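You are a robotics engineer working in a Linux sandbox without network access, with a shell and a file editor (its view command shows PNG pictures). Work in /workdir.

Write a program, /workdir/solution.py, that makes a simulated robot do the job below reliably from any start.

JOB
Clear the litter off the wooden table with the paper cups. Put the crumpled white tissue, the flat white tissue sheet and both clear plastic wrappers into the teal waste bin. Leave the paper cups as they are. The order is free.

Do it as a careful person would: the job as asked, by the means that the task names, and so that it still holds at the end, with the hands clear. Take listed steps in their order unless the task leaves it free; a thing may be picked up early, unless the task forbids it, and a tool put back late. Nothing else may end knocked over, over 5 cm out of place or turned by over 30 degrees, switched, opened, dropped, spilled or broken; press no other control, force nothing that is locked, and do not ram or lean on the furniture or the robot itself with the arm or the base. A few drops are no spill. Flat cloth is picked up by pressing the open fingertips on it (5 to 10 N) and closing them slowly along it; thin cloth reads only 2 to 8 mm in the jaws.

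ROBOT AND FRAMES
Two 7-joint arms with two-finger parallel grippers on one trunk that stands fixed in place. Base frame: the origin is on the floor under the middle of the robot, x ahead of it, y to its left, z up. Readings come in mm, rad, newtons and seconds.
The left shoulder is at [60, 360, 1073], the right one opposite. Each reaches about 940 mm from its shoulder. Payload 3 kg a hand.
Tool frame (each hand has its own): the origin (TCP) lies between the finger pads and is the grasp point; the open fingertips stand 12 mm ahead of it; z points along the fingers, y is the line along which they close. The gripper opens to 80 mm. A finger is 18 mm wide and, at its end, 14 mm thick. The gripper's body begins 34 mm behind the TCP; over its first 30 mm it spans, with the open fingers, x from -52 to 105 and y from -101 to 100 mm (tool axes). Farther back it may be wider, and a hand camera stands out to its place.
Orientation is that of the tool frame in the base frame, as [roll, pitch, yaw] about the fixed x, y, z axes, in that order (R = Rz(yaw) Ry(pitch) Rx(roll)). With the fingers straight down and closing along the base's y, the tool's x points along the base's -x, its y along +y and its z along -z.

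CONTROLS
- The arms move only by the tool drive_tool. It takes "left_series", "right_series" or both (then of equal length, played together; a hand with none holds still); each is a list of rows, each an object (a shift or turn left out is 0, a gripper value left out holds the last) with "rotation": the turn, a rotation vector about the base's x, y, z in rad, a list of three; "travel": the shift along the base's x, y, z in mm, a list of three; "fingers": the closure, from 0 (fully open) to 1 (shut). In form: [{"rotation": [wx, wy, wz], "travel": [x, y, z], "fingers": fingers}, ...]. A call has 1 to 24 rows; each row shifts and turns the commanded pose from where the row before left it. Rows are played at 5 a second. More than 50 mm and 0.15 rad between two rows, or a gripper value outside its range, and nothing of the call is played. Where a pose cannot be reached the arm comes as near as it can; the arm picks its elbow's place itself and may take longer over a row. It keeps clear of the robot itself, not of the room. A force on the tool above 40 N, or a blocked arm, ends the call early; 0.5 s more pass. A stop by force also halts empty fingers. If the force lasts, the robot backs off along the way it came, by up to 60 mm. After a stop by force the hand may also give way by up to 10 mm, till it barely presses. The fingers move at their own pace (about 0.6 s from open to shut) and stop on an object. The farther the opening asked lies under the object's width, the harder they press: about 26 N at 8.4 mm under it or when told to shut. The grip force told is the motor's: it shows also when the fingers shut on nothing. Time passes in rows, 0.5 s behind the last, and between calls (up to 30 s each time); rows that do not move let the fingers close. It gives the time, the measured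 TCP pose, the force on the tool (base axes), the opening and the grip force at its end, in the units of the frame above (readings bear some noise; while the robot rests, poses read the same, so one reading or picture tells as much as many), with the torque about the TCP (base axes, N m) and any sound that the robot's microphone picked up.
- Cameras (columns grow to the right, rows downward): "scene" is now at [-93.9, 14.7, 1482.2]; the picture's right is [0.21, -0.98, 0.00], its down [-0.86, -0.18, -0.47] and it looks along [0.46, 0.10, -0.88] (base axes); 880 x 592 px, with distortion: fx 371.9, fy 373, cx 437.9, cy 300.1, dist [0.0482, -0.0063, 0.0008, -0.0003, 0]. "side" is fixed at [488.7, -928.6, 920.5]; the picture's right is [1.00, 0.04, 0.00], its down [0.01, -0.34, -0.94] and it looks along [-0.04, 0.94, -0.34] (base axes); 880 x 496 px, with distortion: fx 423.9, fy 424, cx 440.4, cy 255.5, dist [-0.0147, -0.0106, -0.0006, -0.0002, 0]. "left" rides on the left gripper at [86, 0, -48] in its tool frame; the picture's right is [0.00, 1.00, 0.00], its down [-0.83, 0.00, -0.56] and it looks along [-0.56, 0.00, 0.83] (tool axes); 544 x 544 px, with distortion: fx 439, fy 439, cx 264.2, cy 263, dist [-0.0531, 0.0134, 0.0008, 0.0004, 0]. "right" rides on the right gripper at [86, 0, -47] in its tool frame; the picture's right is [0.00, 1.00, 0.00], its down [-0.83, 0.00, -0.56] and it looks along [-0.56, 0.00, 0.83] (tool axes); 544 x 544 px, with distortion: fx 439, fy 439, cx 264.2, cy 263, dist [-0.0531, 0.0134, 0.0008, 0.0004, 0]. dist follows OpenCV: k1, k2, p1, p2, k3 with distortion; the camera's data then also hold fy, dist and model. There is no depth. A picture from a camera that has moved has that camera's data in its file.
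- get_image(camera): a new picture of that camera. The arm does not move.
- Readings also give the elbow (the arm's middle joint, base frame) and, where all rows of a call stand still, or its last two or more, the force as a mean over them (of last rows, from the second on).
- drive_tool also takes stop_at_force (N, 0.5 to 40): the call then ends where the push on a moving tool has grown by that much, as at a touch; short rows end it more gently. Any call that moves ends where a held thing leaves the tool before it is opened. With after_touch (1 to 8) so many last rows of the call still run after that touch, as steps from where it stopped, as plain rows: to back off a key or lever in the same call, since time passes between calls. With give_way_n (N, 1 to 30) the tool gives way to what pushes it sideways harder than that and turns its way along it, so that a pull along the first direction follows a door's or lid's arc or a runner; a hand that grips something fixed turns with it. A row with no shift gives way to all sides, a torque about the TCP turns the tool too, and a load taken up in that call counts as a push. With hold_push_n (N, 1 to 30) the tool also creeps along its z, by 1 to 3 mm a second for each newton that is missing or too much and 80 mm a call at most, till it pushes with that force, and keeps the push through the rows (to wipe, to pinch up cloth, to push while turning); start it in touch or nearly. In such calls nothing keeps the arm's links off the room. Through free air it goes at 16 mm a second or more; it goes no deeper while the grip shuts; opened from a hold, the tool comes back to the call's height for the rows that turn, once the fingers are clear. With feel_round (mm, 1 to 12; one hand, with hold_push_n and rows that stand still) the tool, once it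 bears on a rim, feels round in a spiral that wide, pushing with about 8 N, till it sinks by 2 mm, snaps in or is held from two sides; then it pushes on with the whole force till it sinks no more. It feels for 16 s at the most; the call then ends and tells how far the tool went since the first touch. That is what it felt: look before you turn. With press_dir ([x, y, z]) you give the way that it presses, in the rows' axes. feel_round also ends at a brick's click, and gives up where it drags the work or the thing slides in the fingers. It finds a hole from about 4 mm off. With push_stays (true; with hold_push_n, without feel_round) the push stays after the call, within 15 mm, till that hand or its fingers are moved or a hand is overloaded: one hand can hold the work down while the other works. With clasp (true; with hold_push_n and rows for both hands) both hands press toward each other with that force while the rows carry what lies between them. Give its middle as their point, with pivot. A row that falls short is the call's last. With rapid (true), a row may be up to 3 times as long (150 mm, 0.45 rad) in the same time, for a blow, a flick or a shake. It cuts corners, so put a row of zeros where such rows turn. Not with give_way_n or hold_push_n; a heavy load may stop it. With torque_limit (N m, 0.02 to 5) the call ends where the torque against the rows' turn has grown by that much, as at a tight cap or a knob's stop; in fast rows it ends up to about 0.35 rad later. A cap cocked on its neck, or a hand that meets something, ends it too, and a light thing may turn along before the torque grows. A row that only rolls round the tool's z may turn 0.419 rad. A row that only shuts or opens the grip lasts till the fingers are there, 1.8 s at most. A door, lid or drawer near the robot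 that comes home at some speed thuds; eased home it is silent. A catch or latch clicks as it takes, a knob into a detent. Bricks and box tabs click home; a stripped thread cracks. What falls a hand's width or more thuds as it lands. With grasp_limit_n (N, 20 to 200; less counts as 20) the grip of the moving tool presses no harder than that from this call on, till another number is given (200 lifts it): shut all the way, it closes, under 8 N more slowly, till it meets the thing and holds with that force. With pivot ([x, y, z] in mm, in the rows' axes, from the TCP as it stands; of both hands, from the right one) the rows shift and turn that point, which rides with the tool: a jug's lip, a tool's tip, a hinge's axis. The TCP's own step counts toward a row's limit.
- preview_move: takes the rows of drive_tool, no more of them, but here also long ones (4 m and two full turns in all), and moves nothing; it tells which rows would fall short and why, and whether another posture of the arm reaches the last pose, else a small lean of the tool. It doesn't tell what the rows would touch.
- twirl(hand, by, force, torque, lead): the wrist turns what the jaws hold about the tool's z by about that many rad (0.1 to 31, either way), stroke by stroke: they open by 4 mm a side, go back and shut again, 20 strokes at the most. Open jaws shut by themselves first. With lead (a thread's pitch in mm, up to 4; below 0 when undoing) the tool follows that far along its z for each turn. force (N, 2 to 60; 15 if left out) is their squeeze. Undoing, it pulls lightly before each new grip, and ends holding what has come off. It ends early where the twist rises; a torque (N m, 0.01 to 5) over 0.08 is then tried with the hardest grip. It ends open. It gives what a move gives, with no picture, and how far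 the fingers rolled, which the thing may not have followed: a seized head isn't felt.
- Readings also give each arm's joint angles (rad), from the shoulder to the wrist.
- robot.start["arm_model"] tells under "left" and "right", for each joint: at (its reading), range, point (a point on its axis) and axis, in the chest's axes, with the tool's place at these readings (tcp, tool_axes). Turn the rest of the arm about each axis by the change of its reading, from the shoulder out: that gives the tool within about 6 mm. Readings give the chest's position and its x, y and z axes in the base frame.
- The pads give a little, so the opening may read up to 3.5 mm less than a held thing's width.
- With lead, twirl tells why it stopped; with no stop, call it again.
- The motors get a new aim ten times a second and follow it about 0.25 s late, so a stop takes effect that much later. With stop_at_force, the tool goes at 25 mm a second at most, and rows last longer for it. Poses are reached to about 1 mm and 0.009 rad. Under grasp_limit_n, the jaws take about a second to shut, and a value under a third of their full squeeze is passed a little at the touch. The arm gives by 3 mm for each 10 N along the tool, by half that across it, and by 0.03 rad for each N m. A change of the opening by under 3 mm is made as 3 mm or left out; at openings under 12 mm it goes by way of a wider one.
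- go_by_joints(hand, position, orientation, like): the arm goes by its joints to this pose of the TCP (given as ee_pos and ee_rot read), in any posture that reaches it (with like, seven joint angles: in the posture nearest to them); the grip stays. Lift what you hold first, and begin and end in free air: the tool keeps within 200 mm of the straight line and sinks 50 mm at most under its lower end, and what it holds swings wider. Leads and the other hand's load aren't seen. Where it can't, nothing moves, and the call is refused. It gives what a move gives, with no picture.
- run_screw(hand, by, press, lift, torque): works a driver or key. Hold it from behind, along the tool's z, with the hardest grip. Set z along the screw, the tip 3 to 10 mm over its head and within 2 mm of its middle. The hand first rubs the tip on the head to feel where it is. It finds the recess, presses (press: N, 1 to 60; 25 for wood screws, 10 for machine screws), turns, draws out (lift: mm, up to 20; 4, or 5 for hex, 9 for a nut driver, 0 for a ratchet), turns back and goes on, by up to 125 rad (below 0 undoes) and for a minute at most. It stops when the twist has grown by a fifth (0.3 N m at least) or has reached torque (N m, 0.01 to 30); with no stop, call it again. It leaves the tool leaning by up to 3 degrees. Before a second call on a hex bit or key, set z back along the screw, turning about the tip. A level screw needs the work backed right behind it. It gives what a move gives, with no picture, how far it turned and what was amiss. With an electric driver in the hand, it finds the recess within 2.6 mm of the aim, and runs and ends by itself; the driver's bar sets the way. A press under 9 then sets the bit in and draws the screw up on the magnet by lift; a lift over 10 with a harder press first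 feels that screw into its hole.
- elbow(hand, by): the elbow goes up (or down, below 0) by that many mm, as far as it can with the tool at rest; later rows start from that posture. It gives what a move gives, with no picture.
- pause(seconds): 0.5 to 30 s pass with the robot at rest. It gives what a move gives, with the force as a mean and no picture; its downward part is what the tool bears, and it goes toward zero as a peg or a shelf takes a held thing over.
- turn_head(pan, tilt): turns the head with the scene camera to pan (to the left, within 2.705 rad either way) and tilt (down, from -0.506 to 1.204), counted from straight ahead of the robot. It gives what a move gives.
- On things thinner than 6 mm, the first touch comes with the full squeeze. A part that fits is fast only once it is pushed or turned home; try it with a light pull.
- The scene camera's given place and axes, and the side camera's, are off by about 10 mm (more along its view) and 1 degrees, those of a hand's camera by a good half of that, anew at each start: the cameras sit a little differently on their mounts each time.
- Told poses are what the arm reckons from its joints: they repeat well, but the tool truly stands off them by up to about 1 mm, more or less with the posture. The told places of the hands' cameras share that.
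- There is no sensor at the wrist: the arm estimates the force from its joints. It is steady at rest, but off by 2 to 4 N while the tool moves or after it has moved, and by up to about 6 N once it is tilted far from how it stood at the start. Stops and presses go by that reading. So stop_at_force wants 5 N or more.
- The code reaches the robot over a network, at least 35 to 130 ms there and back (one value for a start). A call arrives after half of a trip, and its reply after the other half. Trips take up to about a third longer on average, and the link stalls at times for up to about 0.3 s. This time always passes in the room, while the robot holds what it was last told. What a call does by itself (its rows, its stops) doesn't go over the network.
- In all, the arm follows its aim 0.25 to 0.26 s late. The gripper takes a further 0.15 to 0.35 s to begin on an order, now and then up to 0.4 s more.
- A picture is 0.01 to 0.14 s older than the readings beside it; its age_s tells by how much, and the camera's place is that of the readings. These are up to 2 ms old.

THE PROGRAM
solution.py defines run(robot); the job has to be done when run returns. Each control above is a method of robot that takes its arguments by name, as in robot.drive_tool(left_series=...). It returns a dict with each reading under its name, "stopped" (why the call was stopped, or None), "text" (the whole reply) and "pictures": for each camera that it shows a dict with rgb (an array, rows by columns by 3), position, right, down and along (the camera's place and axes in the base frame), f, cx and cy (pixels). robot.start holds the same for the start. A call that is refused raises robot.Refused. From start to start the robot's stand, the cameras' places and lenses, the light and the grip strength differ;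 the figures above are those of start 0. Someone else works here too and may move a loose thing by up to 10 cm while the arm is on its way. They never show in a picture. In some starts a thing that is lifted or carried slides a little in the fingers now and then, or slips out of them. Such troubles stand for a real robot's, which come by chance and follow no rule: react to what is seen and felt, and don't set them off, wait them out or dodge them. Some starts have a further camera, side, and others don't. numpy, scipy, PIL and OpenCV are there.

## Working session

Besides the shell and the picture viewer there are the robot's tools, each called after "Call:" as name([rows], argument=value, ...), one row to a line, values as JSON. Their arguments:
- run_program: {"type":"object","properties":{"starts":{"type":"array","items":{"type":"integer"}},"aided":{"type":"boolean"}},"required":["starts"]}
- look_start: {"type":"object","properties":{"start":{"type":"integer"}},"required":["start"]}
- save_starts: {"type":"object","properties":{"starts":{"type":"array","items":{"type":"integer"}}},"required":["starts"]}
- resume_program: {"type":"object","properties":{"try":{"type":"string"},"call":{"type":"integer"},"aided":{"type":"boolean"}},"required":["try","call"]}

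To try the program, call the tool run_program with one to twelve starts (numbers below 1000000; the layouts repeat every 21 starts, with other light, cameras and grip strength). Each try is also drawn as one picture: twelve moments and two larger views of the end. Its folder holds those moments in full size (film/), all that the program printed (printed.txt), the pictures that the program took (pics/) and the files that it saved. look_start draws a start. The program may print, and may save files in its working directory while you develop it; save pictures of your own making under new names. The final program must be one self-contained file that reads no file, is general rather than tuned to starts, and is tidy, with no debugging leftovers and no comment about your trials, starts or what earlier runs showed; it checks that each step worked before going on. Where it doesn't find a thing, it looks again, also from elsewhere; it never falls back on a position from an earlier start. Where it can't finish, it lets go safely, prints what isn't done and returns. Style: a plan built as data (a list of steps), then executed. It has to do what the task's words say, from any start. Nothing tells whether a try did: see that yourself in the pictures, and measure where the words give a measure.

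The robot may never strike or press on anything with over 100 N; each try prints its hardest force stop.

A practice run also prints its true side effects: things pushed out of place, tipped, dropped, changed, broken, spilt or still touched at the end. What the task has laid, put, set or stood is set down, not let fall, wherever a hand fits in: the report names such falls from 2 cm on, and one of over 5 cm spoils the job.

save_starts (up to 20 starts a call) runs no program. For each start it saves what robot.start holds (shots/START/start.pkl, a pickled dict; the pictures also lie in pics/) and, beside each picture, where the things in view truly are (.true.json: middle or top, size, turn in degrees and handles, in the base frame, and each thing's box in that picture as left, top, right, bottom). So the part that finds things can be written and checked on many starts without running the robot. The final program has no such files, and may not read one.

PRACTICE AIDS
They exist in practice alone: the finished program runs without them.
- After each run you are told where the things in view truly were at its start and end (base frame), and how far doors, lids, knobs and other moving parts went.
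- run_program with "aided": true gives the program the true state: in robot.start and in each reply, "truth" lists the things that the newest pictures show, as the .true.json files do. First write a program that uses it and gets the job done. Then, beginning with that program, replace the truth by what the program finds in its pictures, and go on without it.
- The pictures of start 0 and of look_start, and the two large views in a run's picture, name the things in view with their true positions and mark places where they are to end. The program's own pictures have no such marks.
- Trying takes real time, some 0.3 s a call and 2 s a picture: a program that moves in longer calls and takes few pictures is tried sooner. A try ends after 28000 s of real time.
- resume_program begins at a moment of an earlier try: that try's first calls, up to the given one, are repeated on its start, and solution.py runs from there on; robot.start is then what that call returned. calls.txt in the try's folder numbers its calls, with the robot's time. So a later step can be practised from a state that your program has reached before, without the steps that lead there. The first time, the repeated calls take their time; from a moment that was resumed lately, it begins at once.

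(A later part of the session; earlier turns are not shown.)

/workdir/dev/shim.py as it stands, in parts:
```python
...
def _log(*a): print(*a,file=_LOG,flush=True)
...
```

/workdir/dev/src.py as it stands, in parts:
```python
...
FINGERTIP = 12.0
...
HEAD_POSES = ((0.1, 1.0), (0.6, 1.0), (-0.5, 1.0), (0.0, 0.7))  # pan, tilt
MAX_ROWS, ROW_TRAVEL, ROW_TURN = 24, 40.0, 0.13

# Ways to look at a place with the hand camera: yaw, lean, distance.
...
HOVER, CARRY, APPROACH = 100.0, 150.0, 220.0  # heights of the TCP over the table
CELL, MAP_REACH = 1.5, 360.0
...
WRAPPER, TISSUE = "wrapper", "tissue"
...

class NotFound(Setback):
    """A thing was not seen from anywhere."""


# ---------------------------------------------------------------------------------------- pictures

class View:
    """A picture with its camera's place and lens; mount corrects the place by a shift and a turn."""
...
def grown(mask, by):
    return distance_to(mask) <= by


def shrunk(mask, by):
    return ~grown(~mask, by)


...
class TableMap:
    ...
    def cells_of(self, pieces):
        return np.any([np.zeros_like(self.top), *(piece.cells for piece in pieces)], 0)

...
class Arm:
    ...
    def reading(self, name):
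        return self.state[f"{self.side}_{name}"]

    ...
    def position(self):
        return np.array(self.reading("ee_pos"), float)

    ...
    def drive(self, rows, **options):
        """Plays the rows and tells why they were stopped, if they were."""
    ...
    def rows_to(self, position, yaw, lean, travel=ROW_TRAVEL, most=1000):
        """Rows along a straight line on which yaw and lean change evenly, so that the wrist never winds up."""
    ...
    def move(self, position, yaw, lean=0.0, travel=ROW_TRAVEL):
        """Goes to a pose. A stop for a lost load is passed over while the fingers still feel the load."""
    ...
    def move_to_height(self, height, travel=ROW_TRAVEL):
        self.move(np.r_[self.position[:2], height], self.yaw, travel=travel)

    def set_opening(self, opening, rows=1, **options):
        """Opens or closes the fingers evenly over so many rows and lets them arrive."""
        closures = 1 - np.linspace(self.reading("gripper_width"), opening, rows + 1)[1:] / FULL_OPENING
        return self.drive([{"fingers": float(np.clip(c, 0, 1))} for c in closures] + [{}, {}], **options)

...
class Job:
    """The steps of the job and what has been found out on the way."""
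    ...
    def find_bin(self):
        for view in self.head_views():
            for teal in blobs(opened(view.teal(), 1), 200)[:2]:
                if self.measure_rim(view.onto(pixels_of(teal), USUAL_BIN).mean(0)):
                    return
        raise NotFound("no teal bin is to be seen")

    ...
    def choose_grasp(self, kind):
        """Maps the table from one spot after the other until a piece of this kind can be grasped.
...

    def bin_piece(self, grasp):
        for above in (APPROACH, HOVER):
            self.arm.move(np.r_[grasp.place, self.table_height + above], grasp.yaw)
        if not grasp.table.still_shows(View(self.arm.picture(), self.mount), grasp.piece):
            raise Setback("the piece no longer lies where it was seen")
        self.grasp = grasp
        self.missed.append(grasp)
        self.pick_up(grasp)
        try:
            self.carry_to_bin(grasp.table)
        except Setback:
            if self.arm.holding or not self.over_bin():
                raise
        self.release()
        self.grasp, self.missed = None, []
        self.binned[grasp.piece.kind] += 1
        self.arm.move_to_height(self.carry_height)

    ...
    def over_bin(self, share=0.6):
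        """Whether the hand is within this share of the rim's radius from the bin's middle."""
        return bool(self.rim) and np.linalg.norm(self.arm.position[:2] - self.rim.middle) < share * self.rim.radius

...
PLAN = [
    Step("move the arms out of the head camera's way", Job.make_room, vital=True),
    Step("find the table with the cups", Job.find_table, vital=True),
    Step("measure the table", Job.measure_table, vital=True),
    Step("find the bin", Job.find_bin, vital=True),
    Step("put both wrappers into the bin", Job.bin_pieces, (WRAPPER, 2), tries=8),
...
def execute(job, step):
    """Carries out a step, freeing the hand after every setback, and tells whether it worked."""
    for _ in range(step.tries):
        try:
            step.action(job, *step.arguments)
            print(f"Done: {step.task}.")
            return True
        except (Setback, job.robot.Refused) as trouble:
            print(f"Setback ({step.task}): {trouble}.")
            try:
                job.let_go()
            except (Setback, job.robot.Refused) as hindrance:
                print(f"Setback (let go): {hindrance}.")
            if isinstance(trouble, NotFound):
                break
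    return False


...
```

```bash
cd /workdir/dev; sed -n 320,570p src.py
```

```text
                pieces.append(Piece(WRAPPER, cells, self.places[cells].mean(0), 0.0))
        return pieces

    def cells_of(self, pieces):
        return np.any([np.zeros_like(self.top), *(piece.cells for piece in pieces)], 0)

    def cut_off(self, cells):
        return (grown(cells, 4) & self.unsure).any()

    def tissue(self, cells, height):
        """A tissue with its widest outline, which on a crumpled one lies above the table."""
        near = grown(cells, 8) & shrunk(self.top, 2)
        for above in np.arange(7, 0.7 * height, 5):
            section = opened((self.level(self.section(above)[0]) > WHITE_LEVEL) & near, 2)
            cells = cells | ndimage.binary_propagation(cells & section, mask=section)
        return Piece(TISSUE, cells, self.places[cells].mean(0), height)

    def find_obstacles(self, prints):
        """What may stand as high as the hand's body: cups, other things on the table, and all that is unseen."""
        suspect = (grown(prints, 70 / CELL) | shrunk(self.top, 45 / CELL)) & ~grown(self.cells_of(self.pieces), 10 / CELL)
        obstacles = np.zeros_like(self.top)
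        for above in (35, 50, 65):
            paleness, sightings = self.section(above)
            obstacles |= (self.level(paleness) > 0.5) & suspect | (sightings == 0)
        return opened(obstacles, 3)

    def still_shows(self, view, piece):
        """Whether a newer, closer view has the piece where the map has it, give or take a few mm."""
        paleness = cv2.dilate(view.paleness(), np.ones((11, 11), np.uint8))
        samples = [view.sample(paleness, self.places[piece.cells], self.height + piece.height / 2 + above)
                   for above in (0, 5, 10)]
        level = self.level(np.fmax.reduce(samples))
        level = level[np.isfinite(level)]
        return level.size > 20 and np.mean(level > (WHITE_LEVEL if piece.kind == TISSUE else FILM_LEVEL)) > 0.88


# ------------------------------------------------------------------------------------------ grasps

@dataclass(frozen=True)
class Grip:
    """How to take a piece: the opening, how much of the piece should lie between the fingers, and how
    far beside its outline (below 0: within it) they should land."""
    opening: float
    bite: float
    beside: float


SWEEP_UP, PINCH_UP, ENCLOSE = Grip(64, 32, 9), Grip(60, 60, -12), Grip(FULL_OPENING, 60, 4)


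@dataclass(eq=False)
class Grasp:
    table: TableMap
    piece: Piece
    place: np.ndarray
    yaw: float
    grip: Grip

    def resembles(self, other):
        return np.linalg.norm(self.place - other.place) < 12 and abs(np.sin(self.yaw - other.yaw)) < 0.3


def patch(x_from, x_to, y_from, y_to, step):
    """Points that cover a rectangle, its edges included."""
    xs, ys = (np.linspace(a, b, int((b - a) / step) + 2) for a, b in ((x_from, x_to), (y_from, y_to)))
    return np.array(list(itertools.product(xs, ys)))


def ranked_grasps(table, piece):
    """Grasps from above that keep the hand off the cups and the fingers off other litter, the best first."""
    grip = SWEEP_UP if piece.kind == WRAPPER else PINCH_UP if piece.flat else ENCLOSE
    half, side = grip.opening / 2, FINGER_WIDTH / 2
    finger = patch(-side, side, half, half + FINGER_THICKNESS, 5)
    fingers, jaws = np.r_[finger, -finger], patch(-side - 4, side + 4, -half, half, 5)
    hand = np.concatenate([patch(*outline, 12) for outline in HAND_OUTLINE])

    outside = CELL * (distance_to(piece.cells) - distance_to(~piece.cells))
    apart = CELL * distance_to(table.cells_of(other for other in table.pieces if other is not piece))
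    on_top = CELL * distance_to(~table.top)
    places = table.places[::2, ::2][piece.cells[::2, ::2]]
    scored = []
    for yaw in GRASP_YAWS:
        axes = pointing(yaw).as_matrix()[:2, :2].T

        def under(layer, points):
            return table.at(layer, places[:, None] + points @ axes)

        caught = grip.opening * (under(outside, jaws) < 0).mean(1)
        landing = (np.sign(grip.beside) * under(outside, fingers)).min(1)
        room = under(table.room, hand).min(1)
        footing = under(on_top, fingers)
        score = (np.minimum(caught, grip.bite) + 3 * np.minimum(landing, abs(grip.beside))
                 + 2 * np.minimum(under(apart, np.r_[fingers, jaws]).min(1), 14) + np.minimum(room, 30)
                 - 0.3 * np.linalg.norm(places - piece.middle, axis=1) - 1.5 * abs(yaw + 0.8))
        possible = (room > 6) & (caught > 4) & ((footing.min(1) if piece.flat else footing.max(1)) > 4)
        scored += [(score[i], Grasp(table, piece, places[i], yaw, grip)) for i in np.flatnonzero(possible)]
    return [grasp for _, grasp in sorted(scored, key=lambda entry: -entry[0])]


# ----------------------------------------------------------------------------------------- the bin

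@dataclass
class Rim:
    middle: np.ndarray
    height: float
    radius: float


def rim_pixels(view):
    """Pixels on the outer outline of the teal bin, without those at the picture's border."""
    parts = blobs(grown(opened(view.teal(), 1), 8), 1500)
    if not parts:
        return np.empty((0, 2))
    teal = opened(view.teal(), 1) & parts[0]
    outline = teal & ~shrunk(convex_hull(teal), 1.5)
    outline[:4], outline[-4:], outline[:, :4], outline[:, -4:] = False, False, False, False
    return pixels_of(outline)


def fit_rim(views, known=None):
    """The bin's round rim as the views show it, or None. One view is enough if its radius is known."""
    outlines = [(view, pixels) for view, pixels in zip(views, map(rim_pixels, views)) if len(pixels) > 60]
    if len(outlines) < (1 if known else 2):
        return None

    def outline_at(height):
        return np.concatenate([view.onto(pixels, height) for view, pixels in outlines])

    def rim_of(values):
        return Rim(values[:2], values[2], known.radius if known else values[3])

    def misses(values):
        rim = rim_of(values)
        return np.linalg.norm(outline_at(rim.height) - rim.middle, axis=1) / rim.radius - 1

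    if known:
        guess = np.r_[known.middle, known.height]
    else:
        outline = outline_at(USUAL_BIN)
        guess = np.r_[outline.mean(0), USUAL_BIN, np.linalg.norm(outline - outline.mean(0), axis=1).mean()]
    fit = least_squares(misses, least_squares(misses, guess, loss="soft_l1", f_scale=0.03).x, loss="cauchy", f_scale=0.02)
    rim, on_rim = rim_of(fit.x), abs(fit.fun) < 0.05
    bearings = np.arctan2(*(outline_at(rim.height) - rim.middle)[on_rim].T)
    sectors = len(np.unique(bearings // np.radians(15)))
    plausible = abs(rim.height - known.height) < 40 if known else 70 < rim.radius < 300 and rim.height > 80
    return rim if plausible and on_rim.mean() > 0.6 and sectors >= 6 else None


def rim_is_clean(view, rim):
    """Whether nothing pale hangs over the rim."""
    bearings = np.radians(np.arange(0, 360, 2))
    ring = rim.middle + 0.9 * rim.radius * np.c_[np.cos(bearings), np.sin(bearings)]
    red = view.sample(view.red, ring, rim.height)
    return np.sum(red > 2 * np.nanmedian(red) + 25) < 4


# ----------------------------------------------------------------------------------------- the arm

def pointing(yaw, lean=0.0):
    """The tool with its fingers down, leaned about the line along which they close and turned about the vertical."""
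    return Rotation.from_euler("ZY", [yaw, lean]) * Rotation.from_matrix(np.diag([-1.0, 1.0, -1.0]))


class Arm:
    def __init__(self, robot, side):
        self.robot, self.side = robot, side
        self.state = robot.start
        self.yaw = 0.0

    def reading(self, name):
        return self.state[f"{self.side}_{name}"]

    @property
    def position(self):
        return np.array(self.reading("ee_pos"), float)

    @property
    def rotation(self):
        return Rotation.from_euler("xyz", self.reading("ee_rot"))

    @property
    def holding(self):
        """Whether something thin keeps the shut fingers apart, or something thick resists them."""
        width = self.reading("gripper_width")
        return width > 0.6 and (width < 5 or self.reading("grip_force") > 1.5)

    def drive(self, rows, **options):
        """Plays the rows and tells why they were stopped, if they were."""
        for first in range(0, len(rows), MAX_ROWS):
            self.state = self.robot.drive_tool(**{f"{self.side}_series": rows[first:first + MAX_ROWS]}, **options)
            closing = self.rotation.apply([0, 1, 0])
            self.yaw += (np.arctan2(-closing[0], closing[1]) - self.yaw + np.pi) % (2 * np.pi) - np.pi
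            if self.state["stopped"]:
                return self.state["stopped"]
        return None

    def rows_to(self, position, yaw, lean, travel=ROW_TRAVEL, most=1000):
        """Rows along a straight line on which yaw and lean change evenly, so that the wrist never winds up."""
        rotation = self.rotation
        fingers = Rotation.from_euler("z", -self.yaw).apply(rotation.apply([0, 0, 1]))
        angles = np.array([self.yaw, np.arctan2(-fingers[0], -fingers[2])])
        askew = (rotation * pointing(*angles).inv()).as_rotvec()
        shift, turn = np.asarray(position, float) - self.position, np.array([yaw, lean]) - angles
        needed = max(np.linalg.norm(shift) / travel, (np.linalg.norm(turn) + np.linalg.norm(askew)) / ROW_TURN)
        count = min(int(needed) + 1, most)
        rows = []
        for share in np.arange(1, count + 1) / count:
            after = Rotation.from_rotvec(askew * (1 - share)) * pointing(*(angles + turn * share))
            rows.append({"travel": (shift / count).tolist(), "rotation": (after * rotation.inv()).as_rotvec().tolist()})
            rotation = after
        return rows

    def reaches(self, position, yaw, lean=0.0):
        rows = self.rows_to(position, yaw, lean, most=MAX_ROWS)
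        return "would fall short" not in self.robot.preview_move(**{f"{self.side}_series": rows})["text"]

    def move(self, position, yaw, lean=0.0, travel=ROW_TRAVEL):
        """Goes to a pose. A stop for a lost load is passed over while the fingers still feel the load."""
        for _ in range(3):
            stopped = self.drive(self.rows_to(position, yaw, lean, travel))
            if not (stopped and "left the tool" in stopped and self.holding):
                break
        if stopped or np.linalg.norm(self.position - position) > 10:
            raise Setback(stopped or "the arm did not get to its place")

    def move_to_height(self, height, travel=ROW_TRAVEL):
        self.move(np.r_[self.position[:2], height], self.yaw, travel=travel)

    def set_opening(self, opening, rows=1, **options):
        """Opens or closes the fingers evenly over so many rows and lets them arrive."""
        closures = 1 - np.linspace(self.reading("gripper_width"), opening, rows + 1)[1:] / FULL_OPENING
        return self.drive([{"fingers": float(np.clip(c, 0, 1))} for c in closures] + [{}, {}], **options)

    def feel_down(self, lowest):
        """Goes down slowly and tells whether the fingers touched something."""
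        rows = [{"travel": [0.0, 0.0, -2.5]}] * int((self.position[2] - lowest) / 2.5 + 1)
        return bool(self.drive(rows, stop_at_force=5))

    def picture(self):
        return self.robot.get_image(camera=self.side)["pictures"][self.side]

    def look_at(self, target, looks):
        """Pictures of a place, one for each way to look that can be reached, if need be from nearer the shoulder."""
        inward = np.r_[LEFT_SHOULDER - target[:2], 0.0] / np.linalg.norm(LEFT_SHOULDER - target[:2])
        pictures = []
        for yaw, lean, distance in looks:
            ideal = target - pointing(yaw, lean).apply(CAMERA_PLACE + distance * CAMERA_AXIS)
            places = (ideal + shift * inward for shift in (0, 60, -60, 120, -120, 180))
            place = next((place for place in places if self.reaches(place, yaw, lean)), None)
            if place is not None:
                self.move(place, yaw, lean)
```

```bash
cd /workdir/dev; python summ.py 012_start58; grep -n -i "force" ../runs/012_start58/log.txt | grep -v "stop_at_force" | cut -c1-260 | head; cat ../runs/012_start58/printed.txt
```

```text
== 012_start58 CAL [-1.  -2.  -3.4] [-0.49 -0.65  0.25] 711.6  [ 342, -174], .326, .136 maps 13 tz ['711.6']
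  w [539. 212.] -0.52 64 <<carry>> T0.56 touch722.8 11.0/0 1.6/26 rel[525, 184, 862]
  w [516. 173.] -1.05 64 <<move>> touch722.8 12.0/0 1.6/26 rel[585, 105, 742] F-0.06
  w [555. 134.] 0.0 64 T0.54 touch722.8 12.6/0 1.6/26 rel[345, -172, 427]
  t [520.  50.] -0.79 80.0 <<lift>> T1.26 touch722.7 21.0/5 20.6/5 6.2/12 RIM-NONE rel[344, -173, 426]
  t [649. 144.] -1.05 60 <<lift>> T1.28 touch723.9 13.2/0 2.0/25
  t [664. 152.] -1.05 60 <<bin>> T1.27 touch723.9 11.6/0 2.2/26 RIM-NONE rel[344, -174, 426]
  w [668. 188.] -1.31 64 <<move>> touch722.8 12.0/0 1.6/26 rel[607, 178, 742] F0.02
  w [593. 197.] -1.05 64 T0.45 touch722.8 11.6/0 2.0/2 rel[344, -174, 426]
Done: move the arms out of the head camera's way.
Done: find the table with the cups.
Done: measure the table.
Done: find the bin.
Setback (put both wrappers into the bin): the piece no longer lies where it was seen.
Done: put both wrappers into the bin.
Done: put the crumpled and the flat tissue into the bin.
Setback (make sure that no litter is left on the table): the piece no longer lies where it was seen.
Done: make sure that no litter is left on the table.
Done: make sure that nothing hangs on the bin's rim.
Done: draw the hand back.
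```

```bash
cd /workdir/dev; grep -v "^  preview\|^  sharp" ../runs/012_start58/log.txt | grep "^l " | grep -v " None *$" | cut -c1-330 | head -40; ls ../runs/012_start58; grep -n -i "stop" ../runs/012_start58/calls.txt | head -20
```

```text
l 61.3 13 {'stop_at_force': 5} [539.1 211.2 722.8] -0.52 F [-0.9, 0.9, 0.3] w 64.0 0.0 stopped in row 11 (left hand): the force on the tool passed its limit at 40 N (the readings are from after the stop); the commanded pose is now the measured one 
l 108.9 13 {'stop_at_force': 5} [516.8 172.8 722.8] -1.05 F [-1.0, 0.0, 1.8] w 64.0 0.4 stopped in row 11 (left hand): the force on the tool changed by as much as was asked; the commanded pose now lies on the row's line, as far along as the tool got 
l 156.2 13 {'stop_at_force': 5} [556.3 133.5 722.8] 0.0 F [-0.1, 0.9, 0.3] w 63.6 0.1 stopped in row 10 (left hand): the force on the tool changed by as much as was asked; the commanded pose now lies on the row's line, as far along as the tool got 
l 205.7 19 {'stop_at_force': 5} [520.1  50.2 722.7] -0.79 F [0.3, 0.2, 0.7] w 80.0 0.1 stopped in row 17 (left hand): the force on the tool changed by as much as was asked; the commanded pose now lies on the row's line, as far along as the tool got 
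l 258.3 13 {'stop_at_force': 5} [648.8 143.3 723.9] -1.05 F [-0.6, 0.9, 0.9] w 60.0 0.0 stopped in row 10 (left hand): the force on the tool changed by as much as was asked; the commanded pose now lies on the row's line, as far along as the tool got 
l 332.7 13 {'stop_at_force': 5} [664.  152.1 723.9] -1.05 F [-0.9, -0.8, 1.1] w 59.6 0.1 stopped in row 10 (left hand): the force on the tool changed by as much as was asked; the commanded pose now lies on the row's line, as far along as the tool got 
l 404.7 13 {'stop_at_force': 5} [668.9 187.9 722.8] -1.31 F [-0.1, -1.0, 0.8] w 64.0 0.1 stopped in row 11 (left hand): the force on the tool changed by as much as was asked; the commanded pose now lies on the row's line, as far along as the tool got 
l 471.8 13 {'stop_at_force': 5} [593.7 197.8 722.8] -1.04 F [-0.5, 0.0, 0.4] w 63.6 0.2 stopped in row 11 (left hand): the force on the tool changed by as much as was asked; the commanded pose now lies on the row's line, as far along as the tool got 
calls.txt
film
film.png
g01.pkl
g02.pkl
g03.pkl
g04.pkl
g05.pkl
g06.pkl
g07.pkl
g08.pkl
log.txt
pics
printed.txt
solution.py
```

```bash
cd /workdir/runs; echo "touches:"; cat */log.txt | grep -c "stop_at_force"; echo "40N:"; grep -H "passed its limit" */log.txt | cut -c1-200; sed -n 1,60p 012_start58/log.txt | grep -v "^  preview" | cut -c1-200 | tail -22
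```

```text
touches:
143
40N:
010_start47/log.txt:l 64.5 13 {'hold_push_n': 6} [540.9 213.5 722.7] -0.52 F [0.9, -1.8, 0.6] w 11.2 0.0 stopped in row 11 (left hand): the force on the tool passed its limit at 40 N (the readings are
011_start47/log.txt:l 375.5 13 {'hold_push_n': 6} [465.5 179.3 722.9] -0.53 F [0.2, -1.6, 0.1] w 24.6 0.1 stopped in row 8 (left hand): the force on the tool passed its limit at 40 N (the readings are
011_start50/log.txt:l 50.6 10 {'hold_push_n': 5} [539.6 214.6 722.6] -0.53 F [-0.1, -0.4, 0.4] w 32.6 0.0 stopped in row 7 (left hand): the force on the tool passed its limit at 40 N (the readings are
011_start51/log.txt:l 49.4 13 {'stop_at_force': 5} [537.1 163.2 722. ] -0.52 F [0.3, -0.7, 1.9] w 64.0 0.0 stopped in row 10 (left hand): the force on the tool passed its limit at 40 N (the readings a
011_start52/log.txt:l 50.8 10 {'hold_push_n': 5} [541.3 213.5 722.4] -0.52 F [-1.7, -0.1, 0.9] w 54.6 0.0 stopped in row 3 (left hand): the force on the tool passed its limit at 40 N (the readings are
011_start53/log.txt:l 177.9 13 {'stop_at_force': 5} [539.3 181.2 722.2] -0.52 F [2.7, 1.4, 0.8] w 64.0 0.1 stopped in row 10 (left hand): the force on the tool passed its limit at 40 N (the readings a
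011_start53/log.txt:l 219.6 13 {'hold_push_n': 6} [665.6 217.5 722.2] -1.31 F [2.8, 1.5, 1.0] w 26.0 0.0 stopped in row 8 (left hand): the force on the tool passed its limit at 40 N (the readings are 
011_start53/log.txt:l 425.1 3 {} [641.6 214.9 722.3] -1.31 F [1.5, 1.3, 0.2] w 1.7 41.6 stopped in row 1 (left hand): the force on the tool passed its limit at 40 N (the readings are from after the st
012_start58/log.txt:l 61.3 13 {'stop_at_force': 5} [539.1 211.2 722.8] -0.52 F [-0.9, 0.9, 0.3] w 64.0 0.0 stopped in row 11 (left hand): the force on the tool passed its limit at 40 N (the readings a
GRASP wrapper [539. 212.] -0.52 64
FAULT ('wrapper', 0) carry
l 54.0 18 {} [539.6 212.1 931.9] -0.51 F [0.9, -0.6, 0.9] w 80.0 0.0 None 
l 55.4 4 {} [539.1 211.2 811.8] -0.52 F [0.7, 1.4, 0.8] w 80.0 0.1 None 
STILL True 1.0 [0.46 0.56 0.67]
l 57.1 3 {} [539.  211.9 811.3] -0.52 F [-0.1, 1.1, 0.2] w 64.0 0.0 None 
l 58.6 4 {} [539.3 211.2 745.7] -0.52 F [-0.5, 0.9, 0.0] w 64.0 0.1 None 
l 61.3 13 {'stop_at_force': 5} [539.1 211.2 722.8] -0.52 F [-0.9, 0.9, 0.3] w 64.0 0.0 stopped in row 11 (left hand): the force on the tool passed its limit at 40 N (the readings are from after the st
l 65.6 13 {} [539.2 211.3 722.8] -0.52 F [-0.9, 0.9, 0.2] w 11.0 0.1 None 
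l 67.6 3 {} [539.1 211.3 722.8] -0.52 F [-0.8, 0.8, 0.2] w 1.6 25.9 None 
l 70.2 10 {} [538.8 211.4 861.7] -0.52 F [0.0, 0.0, -0.8] w 1.6 26.5 None 
l 71.0 1 {} [525.1 184.9 861.5] -0.52 F [-0.1, 1.8, -2.5] w 1.6 25.6 None 
l 72.9 3 {} [525.1 184.5 861.7] -0.52 F [-0.2, 1.1, -2.4] w 70.4 0.0 None 
l 75.1 3 {} [525.1 184.5 861.7] -0.52 F [-0.2, 1.1, -2.4] w 0.0 20.2 None 
l 77.9 11 {} [ 343.8 -174.6  861.3] 0.01 F [-0.9, 0.2, 0.6] w 0.0 20.3 None 
l 80.3 5 {} [ 342.4 -173.5  861.1] 0.0 F [0.5, 0.9, 0.3] w 80.0 0.0 None 
l 82.1 3 {} [ 342.4 -173.5  861.1] 0.0 F [0.5, 0.9, 0.3] w 0.0 19.1 None 
l 84.0 3 {} [ 342.5 -173.5  861.1] 0.0 F [0.6, 0.9, 0.3] w 80.0 0.2 None 
l 84.8 1 {} [ 342.7 -174.5  862.2] 0.0 F [-1.4, -0.1, 0.0] w 80.0 0.0 None 
l 88.2 10 {} [ 522.7   73.7 1091. ] 0.69 F [-0.6, -1.5, 0.6] w 80.0 0.1 None 
l 90.8 9 {} [ 603.3  147.2 1046.8] -0.39 F [-2.5, -0.5, 0.4] w 80.0 0.1 None 
l 93.7 10 {} [ 609.9  278.4 1094.7] -1.6 F [-0.3, -0.3, 0.1] w 80.0 0.0 None 
```

```bash
cd /workdir/dev; cp src.py src_v12.py; python - <<'E'
s=open('src.py').read()
def rep(a,b):
    global s
    assert s.count(a)==1,(s.count(a),a)
    s=s.replace(a,b)
rep('''class NotFound(Setback):
    """A thing was not seen from anywhere."""
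''','''class NotFound(Setback):
    """A thing was not seen from anywhere."""


class Slipped(Setback):
    """What the hand held has left it where the hand is now."""
''')
rep('''            stopped = self.drive(self.rows_to(position, yaw, lean, travel))
            if not (stopped and "left the tool" in stopped and self.holding):
                break
''','''            stopped = self.drive(self.rows_to(position, yaw, lean, travel))
            if "left the tool" not in (stopped or ""):
                break
            if not self.holding:
                raise Slipped("the piece slipped out of the fingers")
''')
rep('''        except Setback:
            if self.arm.holding or not self.over_bin():
                raise
''','''        except Slipped:
            if not self.over_bin():
                raise
''')
rep('''    def bin_piece(self, grasp):
        for above''','''    def bin_piece(self, grasp):
        """Takes one piece from the table to the bin. One that slips out right over the bin counts as binned."""
        if not self.rim:
            self.find_bin()
        for above''')
rep('''        except (Setback, job.robot.Refused) as trouble:
''','''        except Exception as trouble:
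''')
rep('''            except (Setback, job.robot.Refused) as hindrance:
''','''            except (Setback, job.robot.Refused) as hindrance:
''')
rep('''    """Carries out a step, freeing the hand after every setback, and tells whether it worked."""''',
    '''    """Carries out a step, freeing the hand after trouble of any kind, and tells whether it worked."""''')
open('src.py','w').write(s)
E
cat > exp2.py <<'E'

def _touches(s,g):
    a=s.arm;r=np.random.default_rng(1);z=s.table_height+FINGERTIP
    for above in (APPROACH,HOVER): a.move(np.r_[g.place,s.table_height+above],g.yaw)
    a.set_opening(g.grip.opening)
    for i in range(60):
        step=(2.5,1.25)[i%2]
        a.move(np.r_[g.place+r.uniform(-1,1,2),z+r.uniform(12,17)],g.yaw,travel=20)
        st=a.drive([{"travel":[0,0,-step]}]*int(22/step+1),stop_at_force=5)
        _log('TOUCH',step,a.position,a.reading('wrist_force'),'HARD' if st and 'limit' in st else 'soft' if st else 'none')
    a.move_to_height(s.carry_height)
def run(robot):
    job=Job(robot)
    for st in PLAN[:3]: execute(job,st)
    _touches(job,job.choose_grasp(WRAPPER))
E
cat src.py shim.py exp2.py > ../solution.py
```

```text
(no output)
```

Call:
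run_program(starts=[58,53,51], aided=true)

```text
start 58: the program ran to its end; ended at 281 s after 156 calls; force stops 4, the hardest at 40 N; side effects: none; picture: runs/013_start58/film.png
truly, at the start (base frame, mm): crumpled tissue middle [528.0, 72.0, 726.0]; teal waste bin middle [345.0, -172.0, 165.0], turned -90.0 degrees; clear plastic wrapper middle [542.0, 212.0, 715.0], its own corners [[497.0, 254.0, 724.0], [480.0, 212.0, 711.0], [578.0, 163.0, 718.0], [602.0, 202.0, 716.0]], 79% lying open; tissue sheet middle [651.0, 145.0, 714.0], its own corners [[576.0, 180.0, 711.0], [593.0, 94.0, 722.0], [721.0, 131.0, 720.0], [710.0, 198.0, 710.0]], 90% lying open; clear plastic wrapper middle [695.0, 210.0, 719.0], its own corners [[687.0, 253.0, 726.0], [654.0, 237.0, 725.0], [700.0, 160.0, 722.0], [721.0, 176.0, 713.0]], 73% lying open; paper cup middle [493.0, 414.0, 743.0], turned 153.0 degrees; paper cup middle [495.0, 418.0, 742.0], turned 153.0 degrees; paper cup middle [498.0, 423.0, 742.0], turned 153.0 degrees; paper cup middle [501.0, 428.0, 741.0], turned 153.0 degrees; paper cup middle [548.0, 532.0, 758.0], turned -56.0 degrees; paper cup middle [548.0, 532.0, 753.0], turned -56.0 degrees; paper cup middle [646.0, 404.0, 741.0], turned -22.0 degrees; paper cup middle [655.0, 488.0, 742.0], turned -117.0 degrees; paper cup middle [663.0, 484.0, 742.0], turned 80.0 degrees; paper cup middle [672.0, 481.0, 741.0], turned -145.0 degrees; paper cup middle [680.0, 554.0, 795.0], turned -175.0 degrees
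truly, at the end (base frame, mm): crumpled tissue middle [528.0, 72.0, 726.0]; teal waste bin middle [345.0, -172.0, 165.0], turned -90.0 degrees; clear plastic wrapper middle [542.0, 212.0, 715.0], its own corners [[497.0, 254.0, 724.0], [480.0, 212.0, 711.0], [578.0, 163.0, 718.0], [602.0, 202.0, 716.0]], 79% lying open; tissue sheet middle [651.0, 145.0, 714.0], its own corners [[576.0, 180.0, 711.0], [593.0, 94.0, 722.0], [721.0, 131.0, 720.0], [710.0, 198.0, 710.0]], 90% lying open; clear plastic wrapper middle [695.0, 210.0, 719.0], its own corners [[687.0, 253.0, 726.0], [654.0, 237.0, 725.0], [700.0, 160.0, 722.0], [721.0, 176.0, 713.0]], 73% lying open; paper cup middle [493.0, 414.0, 743.0], turned 153.0 degrees; paper cup middle [495.0, 418.0, 742.0], turned 153.0 degrees; paper cup middle [498.0, 423.0, 742.0], turned 153.0 degrees; paper cup middle [501.0, 428.0, 741.0], turned 153.0 degrees; paper cup middle [646.0, 404.0, 741.0], turned -22.0 degrees; paper cup middle [741.0, 349.0, 743.0], turned 9.0 degrees; paper cup middle [741.0, 355.0, 743.0], turned 144.0 degrees; paper cup middle [741.0, 360.0, 742.0], turned 144.0 degrees; paper cup middle [741.0, 365.0, 742.0], turned 32.0 degrees; paper cup middle [741.0, 371.0, 741.0], turned 9.0 degrees; paper cup middle [655.0, 488.0, 742.0], turned -117.0 degrees
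Done: move the arms out of the head camera's way.
Done: find the table with the cups.
Done: measure the table.

start 53: the program ran to its end; ended at 261 s after 156 calls; force stops 1, the hardest at 40 N; side effects: none; picture: runs/013_start53/film.png
truly, at the start (base frame, mm): crumpled tissue middle [528.0, 73.0, 726.0]; teal waste bin middle [345.0, -172.0, 165.0], turned -90.0 degrees; clear plastic wrapper middle [541.0, 212.0, 715.0], its own corners [[497.0, 254.0, 724.0], [480.0, 212.0, 711.0], [578.0, 163.0, 718.0], [602.0, 202.0, 716.0]], 79% lying open; tissue sheet middle [651.0, 145.0, 714.0], its own corners [[576.0, 180.0, 711.0], [593.0, 95.0, 722.0], [721.0, 131.0, 720.0], [710.0, 198.0, 710.0]], 90% lying open; clear plastic wrapper middle [695.0, 210.0, 719.0], its own corners [[687.0, 253.0, 726.0], [654.0, 238.0, 725.0], [700.0, 160.0, 722.0], [721.0, 176.0, 713.0]], 73% lying open; paper cup middle [493.0, 414.0, 743.0], turned 153.0 degrees; paper cup middle [495.0, 418.0, 742.0], turned 153.0 degrees; paper cup middle [498.0, 423.0, 742.0], turned 153.0 degrees; paper cup middle [501.0, 428.0, 741.0], turned 153.0 degrees; paper cup middle [646.0, 404.0, 741.0], turned -22.0 degrees; paper cup middle [548.0, 532.0, 758.0], turned -56.0 degrees; paper cup middle [548.0, 532.0, 753.0], turned -56.0 degrees; paper cup middle [741.0, 349.0, 743.0], turned 9.0 degrees; paper cup middle [741.0, 355.0, 743.0], turned 144.0 degrees; paper cup middle [655.0, 488.0, 742.0], turned -117.0 degrees; paper cup middle [741.0, 360.0, 742.0], turned 144.0 degrees
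truly, at the end (base frame, mm): crumpled tissue middle [528.0, 73.0, 726.0]; teal waste bin middle [345.0, -172.0, 165.0], turned -90.0 degrees; clear plastic wrapper middle [541.0, 212.0, 715.0], its own corners [[497.0, 254.0, 724.0], [480.0, 212.0, 711.0], [578.0, 163.0, 718.0], [602.0, 202.0, 716.0]], 79% lying open; tissue sheet middle [651.0, 145.0, 714.0], its own corners [[576.0, 180.0, 711.0], [593.0, 95.0, 722.0], [721.0, 131.0, 720.0], [710.0, 198.0, 710.0]], 90% lying open; clear plastic wrapper middle [695.0, 210.0, 719.0], its own corners [[687.0, 253.0, 726.0], [654.0, 238.0, 725.0], [700.0, 160.0, 722.0], [721.0, 176.0, 713.0]], 73% lying open; paper cup middle [493.0, 414.0, 743.0], turned 153.0 degrees; paper cup middle [495.0, 418.0, 742.0], turned 153.0 degrees; paper cup middle [498.0, 423.0, 742.0], turned 153.0 degrees; paper cup middle [646.0, 404.0, 741.0], turned -22.0 degrees; paper cup middle [501.0, 428.0, 741.0], turned 153.0 degrees; paper cup middle [741.0, 349.0, 743.0], turned 9.0 degrees; paper cup middle [741.0, 355.0, 743.0], turned 144.0 degrees; paper cup middle [741.0, 360.0, 742.0], turned 144.0 degrees; paper cup middle [741.0, 366.0, 742.0], turned 32.0 degrees; paper cup middle [741.0, 371.0, 741.0], turned 9.0 degrees; paper cup middle [655.0, 488.0, 742.0], turned -117.0 degrees
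Done: move the arms out of the head camera's way.
Done: find the table with the cups.
Done: measure the table.

start 51: the program ran to its end; ended at 247 s after 156 calls; force stops 0; side effects: none; picture: runs/013_start51/film.png
truly, at the start (base frame, mm): crumpled tissue middle [528.0, 22.0, 726.0]; teal waste bin middle [345.0, -222.0, 165.0], turned -90.0 degrees; clear plastic wrapper middle [542.0, 162.0, 715.0], its own corners [[497.0, 204.0, 724.0], [480.0, 162.0, 711.0], [578.0, 113.0, 718.0], [602.0, 152.0, 716.0]], 79% lying open; tissue sheet middle [651.0, 95.0, 714.0], its own corners [[576.0, 130.0, 711.0], [593.0, 44.0, 722.0], [721.0, 81.0, 720.0], [710.0, 148.0, 710.0]], 90% lying open; clear plastic wrapper middle [695.0, 160.0, 719.0], its own corners [[687.0, 203.0, 726.0], [654.0, 187.0, 725.0], [700.0, 110.0, 722.0], [721.0, 126.0, 713.0]], 73% lying open; paper cup middle [646.0, 354.0, 741.0], turned -22.0 degrees; paper cup middle [680.0, 504.0, 795.0], turned -175.0 degrees; paper cup middle [681.0, 509.0, 794.0], turned -74.0 degrees; paper cup middle [493.0, 364.0, 743.0], turned 153.0 degrees; paper cup middle [495.0, 368.0, 742.0], turned 153.0 degrees; paper cup middle [498.0, 373.0, 742.0], turned 153.0 degrees; paper cup middle [501.0, 378.0, 741.0], turned 153.0 degrees; paper cup middle [655.0, 438.0, 742.0], turned -117.0 degrees; paper cup middle [663.0, 434.0, 742.0], turned 80.0 degrees; paper cup middle [672.0, 431.0, 741.0], turned -145.0 degrees; paper cup middle [548.0, 482.0, 758.0], turned -56.0 degrees
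truly, at the end (base frame, mm): crumpled tissue middle [528.0, 22.0, 726.0]; teal waste bin middle [345.0, -222.0, 165.0], turned -90.0 degrees; clear plastic wrapper middle [542.0, 162.0, 715.0], its own corners [[497.0, 204.0, 724.0], [480.0, 162.0, 711.0], [578.0, 113.0, 718.0], [602.0, 152.0, 716.0]], 79% lying open; tissue sheet middle [651.0, 95.0, 714.0], its own corners [[576.0, 130.0, 711.0], [593.0, 44.0, 722.0], [721.0, 81.0, 720.0], [710.0, 148.0, 710.0]], 90% lying open; clear plastic wrapper middle [695.0, 160.0, 719.0], its own corners [[687.0, 203.0, 726.0], [654.0, 187.0, 725.0], [700.0, 110.0, 722.0], [721.0, 126.0, 713.0]], 73% lying open; paper cup middle [493.0, 364.0, 743.0], turned 153.0 degrees; paper cup middle [495.0, 368.0, 742.0], turned 153.0 degrees; paper cup middle [498.0, 373.0, 742.0], turned 153.0 degrees; paper cup middle [501.0, 378.0, 741.0], turned 153.0 degrees; paper cup middle [646.0, 354.0, 741.0], turned -22.0 degrees; paper cup middle [741.0, 299.0, 743.0], turned 9.0 degrees; paper cup middle [741.0, 305.0, 743.0], turned 144.0 degrees; paper cup middle [741.0, 310.0, 742.0], turned 144.0 degrees; paper cup middle [741.0, 315.0, 742.0], turned 32.0 degrees; paper cup middle [741.0, 321.0, 741.0], turned 9.0 degrees; paper cup middle [655.0, 438.0, 742.0], turned -117.0 degrees
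Done: move the arms out of the head camera's way.
Done: find the table with the cups.
Done: measure the table.
```

```bash
cd /workdir/runs; for r in 013_*; do echo $r; grep GRASP $r/log.txt; grep TOUCH $r/log.txt | awk '{print $2,$NF}' | sort | uniq -c; grep "TOUCH.*HARD" $r/log.txt; done; grep TOUCH 013_start58/log.txt | head -12
```

```text
013_start51
GRASP wrapper [537. 164.] -0.52 64
     30 1.25 soft
     30 2.5 soft
013_start53
GRASP wrapper [542. 213.] -0.52 64
     30 1.25 soft
      1 2.5 HARD
     29 2.5 soft
TOUCH 2.5 [541.8 212.1 722.1] [0.9, 1.8, 0.5] HARD
013_start58
GRASP wrapper [539. 212.] -0.52 64
     30 1.25 soft
      4 2.5 HARD
     26 2.5 soft
TOUCH 2.5 [538.4 212.1 722.9] [-0.4, 0.8, -0.3] HARD
TOUCH 2.5 [539.9 212.6 722.7] [-1.5, -0.2, -0.6] HARD
TOUCH 2.5 [538.3 211.7 722.9] [0.5, 1.4, -0.2] HARD
TOUCH 2.5 [538.2 212.1 722.8] [-0.7, -0.5, 0.1] HARD
TOUCH 2.5 [539.  212.9 722.7] [-1.4, -0.5, 0.1] soft
TOUCH 1.25 [540.5 210.6 723. ] [0.8, 0.6, 1.8] soft
TOUCH 2.5 [539.7 211.7 722.7] [0.6, -0.6, 0.8] soft
TOUCH 1.25 [537.  212.1 723.1] [0.4, 0.0, 0.7] soft
TOUCH 2.5 [538.8 212.7 722.9] [-0.3, 0.6, 1.7] soft
TOUCH 1.25 [538.9 210.9 723. ] [-0.8, 0.4, -0.6] soft
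TOUCH 2.5 [538.7 211.2 722.8] [-1.6, 0.4, 0.4] soft
TOUCH 1.25 [538.  211.8 722.8] [0.2, -0.1, -0.2] soft
TOUCH 2.5 [539.7 211.4 722.7] [-0.1, 1.4, -0.1] soft
TOUCH 1.25 [538.2 211.4 722.8] [-0.4, 0.9, -1.0] soft
TOUCH 2.5 [539.6 210.6 722.9] [0.3, 1.0, -0.1] soft
TOUCH 1.25 [539.3 212.3 722.7] [0.9, -0.7, 0.6] soft
```

```bash
cd /workdir/dev; python - <<'E'
s=open('src.py').read()
def rep(a,b):
    global s
    assert s.count(a)==1,(s.count(a),a)
    s=s.replace(a,b)
rep('''        rows = [{"travel": [0.0, 0.0, -2.5]}] * int((self.position[2] - lowest) / 2.5 + 1)
''','''        rows = [{"travel": [0.0, 0.0, -FEELING_TRAVEL]}] * int((self.position[2] - lowest) / FEELING_TRAVEL + 1)
''')
rep('''MAX_ROWS, ROW_TRAVEL, ROW_TURN = 24, 40.0, 0.13
''','''MAX_ROWS, ROW_TRAVEL, ROW_TURN, FEELING_TRAVEL = 24, 40.0, 0.13, 1.25
''')
rep('''        suspect = (grown(prints, 70 / CELL) | shrunk(self.top, 45 / CELL)) & ~grown(self.cells_of(self.pieces), 10 / CELL)
''','''        litter = grown(self.cells_of(self.pieces), 10 / CELL)
        suspect = (grown(prints, 70 / CELL) | shrunk(self.top, 45 / CELL)) & ~litter
''')
rep('''    fit = least_squares(misses, least_squares(misses, guess, loss="soft_l1", f_scale=0.03).x, loss="cauchy", f_scale=0.02)
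''','''    rough = least_squares(misses, guess, loss="soft_l1", f_scale=0.03)
    fit = least_squares(misses, rough.x, loss="cauchy", f_scale=0.02)
''')
open('src.py','w').write(s)
E
awk 'length>120{print FILENAME": "FNR": "length}' src.py; python -m pyflakes src.py 2>&1 | head; cat src.py shim.py faults.py > ../solution.py; python -c "import ast;ast.parse(open('/workdir/solution.py').read())"
```

```text
python3.13: No module named pyflakes
```

Call:
run_program(starts=[58,64,66,68], aided=true)

```text
start 58: the program ran to its end; ended at 423 s after 280 calls; force stops 0; side effects: none; picture: runs/014_start58/film.png
truly, at the start (base frame, mm): crumpled tissue middle [528.0, 72.0, 726.0]; teal waste bin middle [345.0, -172.0, 165.0], turned -90.0 degrees; clear plastic wrapper middle [542.0, 212.0, 715.0], its own corners [[497.0, 254.0, 724.0], [480.0, 212.0, 711.0], [578.0, 163.0, 718.0], [602.0, 202.0, 716.0]], 79% lying open; tissue sheet middle [651.0, 145.0, 714.0], its own corners [[576.0, 180.0, 711.0], [593.0, 94.0, 722.0], [721.0, 131.0, 720.0], [710.0, 198.0, 710.0]], 90% lying open; clear plastic wrapper middle [695.0, 210.0, 719.0], its own corners [[687.0, 253.0, 726.0], [654.0, 237.0, 725.0], [700.0, 160.0, 722.0], [721.0, 176.0, 713.0]], 73% lying open; paper cup middle [493.0, 414.0, 743.0], turned 153.0 degrees; paper cup middle [495.0, 418.0, 742.0], turned 153.0 degrees; paper cup middle [498.0, 423.0, 742.0], turned 153.0 degrees; paper cup middle [501.0, 428.0, 741.0], turned 153.0 degrees; paper cup middle [548.0, 532.0, 758.0], turned -56.0 degrees; paper cup middle [548.0, 532.0, 753.0], turned -56.0 degrees; paper cup middle [646.0, 404.0, 741.0], turned -22.0 degrees; paper cup middle [655.0, 488.0, 742.0],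 turned -117.0 degrees; paper cup middle [663.0, 484.0, 742.0], turned 80.0 degrees; paper cup middle [672.0, 481.0, 741.0], turned -145.0 degrees; paper cup middle [680.0, 554.0, 795.0], turned -175.0 degrees
truly, at the end (base frame, mm): 
Done: move the arms out of the head camera's way.
Done: find the table with the cups.
Done: measure the table.
Done: find the bin.
Setback (put both wrappers into the bin): the piece slipped out on the way.
Setback (put both wrappers into the bin): the piece no longer lies where it was seen.
Done: put both wrappers into the bin.
Setback (put the crumpled and the flat tissue into the bin): the piece slipped out on the way.
Done: put the crumpled and the flat tissue into the bin.
Done: make sure that no litter is left on the table.
Done: make sure that nothing hangs on the bin's rim.
Done: draw the hand back.

start 64: the program ran to its end; ended at 488 s after 310 calls; force stops 0; side effects: none; picture: runs/014_start64/film.png
truly, at the start (base frame, mm): crumpled tissue middle [528.0, 22.0, 726.0]; teal waste bin middle [345.0, -222.0, 165.0], turned -90.0 degrees; clear plastic wrapper middle [542.0, 162.0, 715.0], its own corners [[497.0, 204.0, 724.0], [480.0, 162.0, 711.0], [578.0, 113.0, 718.0], [602.0, 152.0, 716.0]], 79% lying open; tissue sheet middle [651.0, 95.0, 714.0], its own corners [[576.0, 130.0, 711.0], [593.0, 44.0, 722.0], [721.0, 81.0, 720.0], [710.0, 148.0, 710.0]], 90% lying open; clear plastic wrapper middle [695.0, 160.0, 719.0], its own corners [[687.0, 203.0, 726.0], [654.0, 187.0, 725.0], [700.0, 110.0, 722.0], [721.0, 126.0, 713.0]], 73% lying open; paper cup middle [493.0, 364.0, 743.0], turned 153.0 degrees; paper cup middle [495.0, 368.0, 742.0], turned 153.0 degrees; paper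 cup middle [498.0, 373.0, 742.0], turned 153.0 degrees; paper cup middle [501.0, 378.0, 741.0], turned 153.0 degrees; paper cup middle [548.0, 482.0, 758.0], turned -56.0 degrees; paper cup middle [646.0, 354.0, 741.0], turned -22.0 degrees; paper cup middle [548.0, 482.0, 753.0], turned -56.0 degrees; paper cup middle [680.0, 504.0, 795.0], turned -175.0 degrees; paper cup middle [681.0, 509.0, 794.0], turned -74.0 degrees; paper cup middle [655.0, 438.0, 742.0], turned -117.0 degrees; paper cup middle [663.0, 434.0, 742.0], turned 80.0 degrees
truly, at the end (base frame, mm): 
Done: move the arms out of the head camera's way.
Done: find the table with the cups.
Done: measure the table.
Done: find the bin.
Setback (put both wrappers into the bin): the piece slipped out on the way.
Setback (put both wrappers into the bin): the piece no longer lies where it was seen.
Done: put both wrappers into the bin.
Setback (put the crumpled and the flat tissue into the bin): the piece slipped out on the way.
Setback (put the crumpled and the flat tissue into the bin): the piece no longer lies where it was seen.
Done: put the crumpled and the flat tissue into the bin.
Done: make sure that no litter is left on the table.
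Done: make sure that nothing hangs on the bin's rim.
Done: draw the hand back.

start 66: the program ran to its end; ended at 445 s after 279 calls; force stops 0; side effects: none; picture: runs/014_start66/film.png
truly, at the start (base frame, mm): crumpled tissue middle [578.0, 73.0, 726.0]; teal waste bin middle [395.0, -172.0, 165.0], turned -90.0 degrees; clear plastic wrapper middle [591.0, 212.0, 715.0], its own corners [[547.0, 254.0, 724.0], [530.0, 212.0, 711.0], [628.0, 163.0, 718.0], [652.0, 202.0, 716.0]], 79% lying open; tissue sheet middle [701.0, 145.0, 714.0], its own corners [[626.0, 180.0, 711.0], [643.0, 95.0, 722.0], [771.0, 131.0, 720.0], [760.0, 198.0, 710.0]], 90% lying open; clear plastic wrapper middle [745.0, 210.0, 719.0], its own corners [[737.0, 253.0, 726.0], [704.0, 238.0, 725.0], [750.0, 160.0, 722.0], [771.0, 176.0, 713.0]], 73% lying open; paper cup middle [543.0, 414.0, 743.0], turned 153.0 degrees; paper cup middle [545.0, 418.0, 742.0], turned 153.0 degrees; paper cup middle [548.0, 423.0, 742.0], turned 153.0 degrees; paper cup middle [551.0, 428.0, 741.0], turned 153.0 degrees; paper cup middle [598.0, 532.0, 758.0], turned -56.0 degrees; paper cup middle [598.0, 532.0, 753.0], turned -56.0 degrees; paper cup middle [696.0, 404.0, 741.0], turned -22.0 degrees; paper cup middle [705.0, 488.0, 742.0], turned -117.0 degrees; paper cup middle [713.0, 484.0, 742.0], turned 80.0 degrees; paper cup middle [721.0, 481.0, 741.0], turned -145.0 degrees; paper cup middle [585.0, 616.0, 764.0], turned -33.0 degrees
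truly, at the end (base frame, mm): 
Done: move the arms out of the head camera's way.
Done: find the table with the cups.
Done: measure the table.
Done: find the bin.
Setback (put both wrappers into the bin): the piece no longer lies where it was seen.
Setback (put both wrappers into the bin): the piece no longer lies where it was seen.
Done: put both wrappers into the bin.
Setback (put the crumpled and the flat tissue into the bin): the piece slipped out on the way.
Done: put the crumpled and the flat tissue into the bin.
Done: make sure that no litter is left on the table.
Done: make sure that nothing hangs on the bin's rim.
Done: draw the hand back.

start 68: the program ran to its end; ended at 620 s after 433 calls; force stops 0; side effects: none; picture: runs/014_start68/film.png
truly, at the start (base frame, mm): crumpled tissue middle [528.0, 72.0, 726.0]; teal waste bin middle [345.0, -172.0, 165.0], turned -90.0 degrees; clear plastic wrapper middle [542.0, 212.0, 715.0], its own corners [[497.0, 254.0, 724.0], [480.0, 212.0, 711.0], [578.0, 163.0, 718.0], [602.0, 202.0, 716.0]], 79% lying open; tissue sheet middle [651.0, 145.0, 714.0], its own corners [[576.0, 180.0, 711.0], [593.0, 94.0, 722.0], [721.0, 131.0, 720.0], [710.0, 198.0, 710.0]], 90% lying open; clear plastic wrapper middle [695.0, 210.0, 719.0], its own corners [[687.0, 253.0, 726.0], [654.0, 237.0, 725.0], [700.0, 160.0, 722.0], [721.0, 176.0, 713.0]], 73% lying open; paper cup middle [493.0, 414.0, 743.0], turned 153.0 degrees; paper cup middle [495.0, 418.0, 742.0], turned 153.0 degrees; paper cup middle [498.0, 423.0, 742.0], turned 153.0 degrees; paper cup middle [501.0, 428.0, 741.0], turned 153.0 degrees; paper cup middle [548.0, 532.0, 758.0], turned -56.0 degrees; paper cup middle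 [548.0, 532.0, 753.0], turned -56.0 degrees; paper cup middle [646.0, 404.0, 741.0], turned -22.0 degrees; paper cup middle [655.0, 488.0, 742.0], turned -117.0 degrees; paper cup middle [663.0, 484.0, 742.0], turned 80.0 degrees; paper cup middle [672.0, 481.0, 741.0], turned -145.0 degrees; paper cup middle [680.0, 554.0, 795.0], turned -175.0 degrees
truly, at the end (base frame, mm): 
Done: move the arms out of the head camera's way.
Done: find the table with the cups.
Done: measure the table.
Done: find the bin.
Setback (put both wrappers into the bin): the piece slipped out on the way.
Setback (put both wrappers into the bin): no further wrapper is to be seen on the table.
Setback (put the crumpled and the flat tissue into the bin): the piece slipped out on the way.
Setback (put the crumpled and the flat tissue into the bin): the piece slipped out on the way.
Done: put the crumpled and the flat tissue into the bin.
Done: make sure that no litter is left on the table.
Setback (make sure that nothing hangs on the bin's rim): the bin's rim is not clear.
Setback (make sure that nothing hangs on the bin's rim): the bin's rim is not clear.
Setback (put both wrappers into the bin): no further wrapper is to be seen on the table.
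Setback (make sure that nothing hangs on the bin's rim): the bin's rim is not clear.
Setback (make sure that nothing hangs on the bin's rim): the bin's rim is not clear.
Done: draw the hand back.
Not done: put both wrappers into the bin.
Not done: make sure that nothing hangs on the bin's rim.
```

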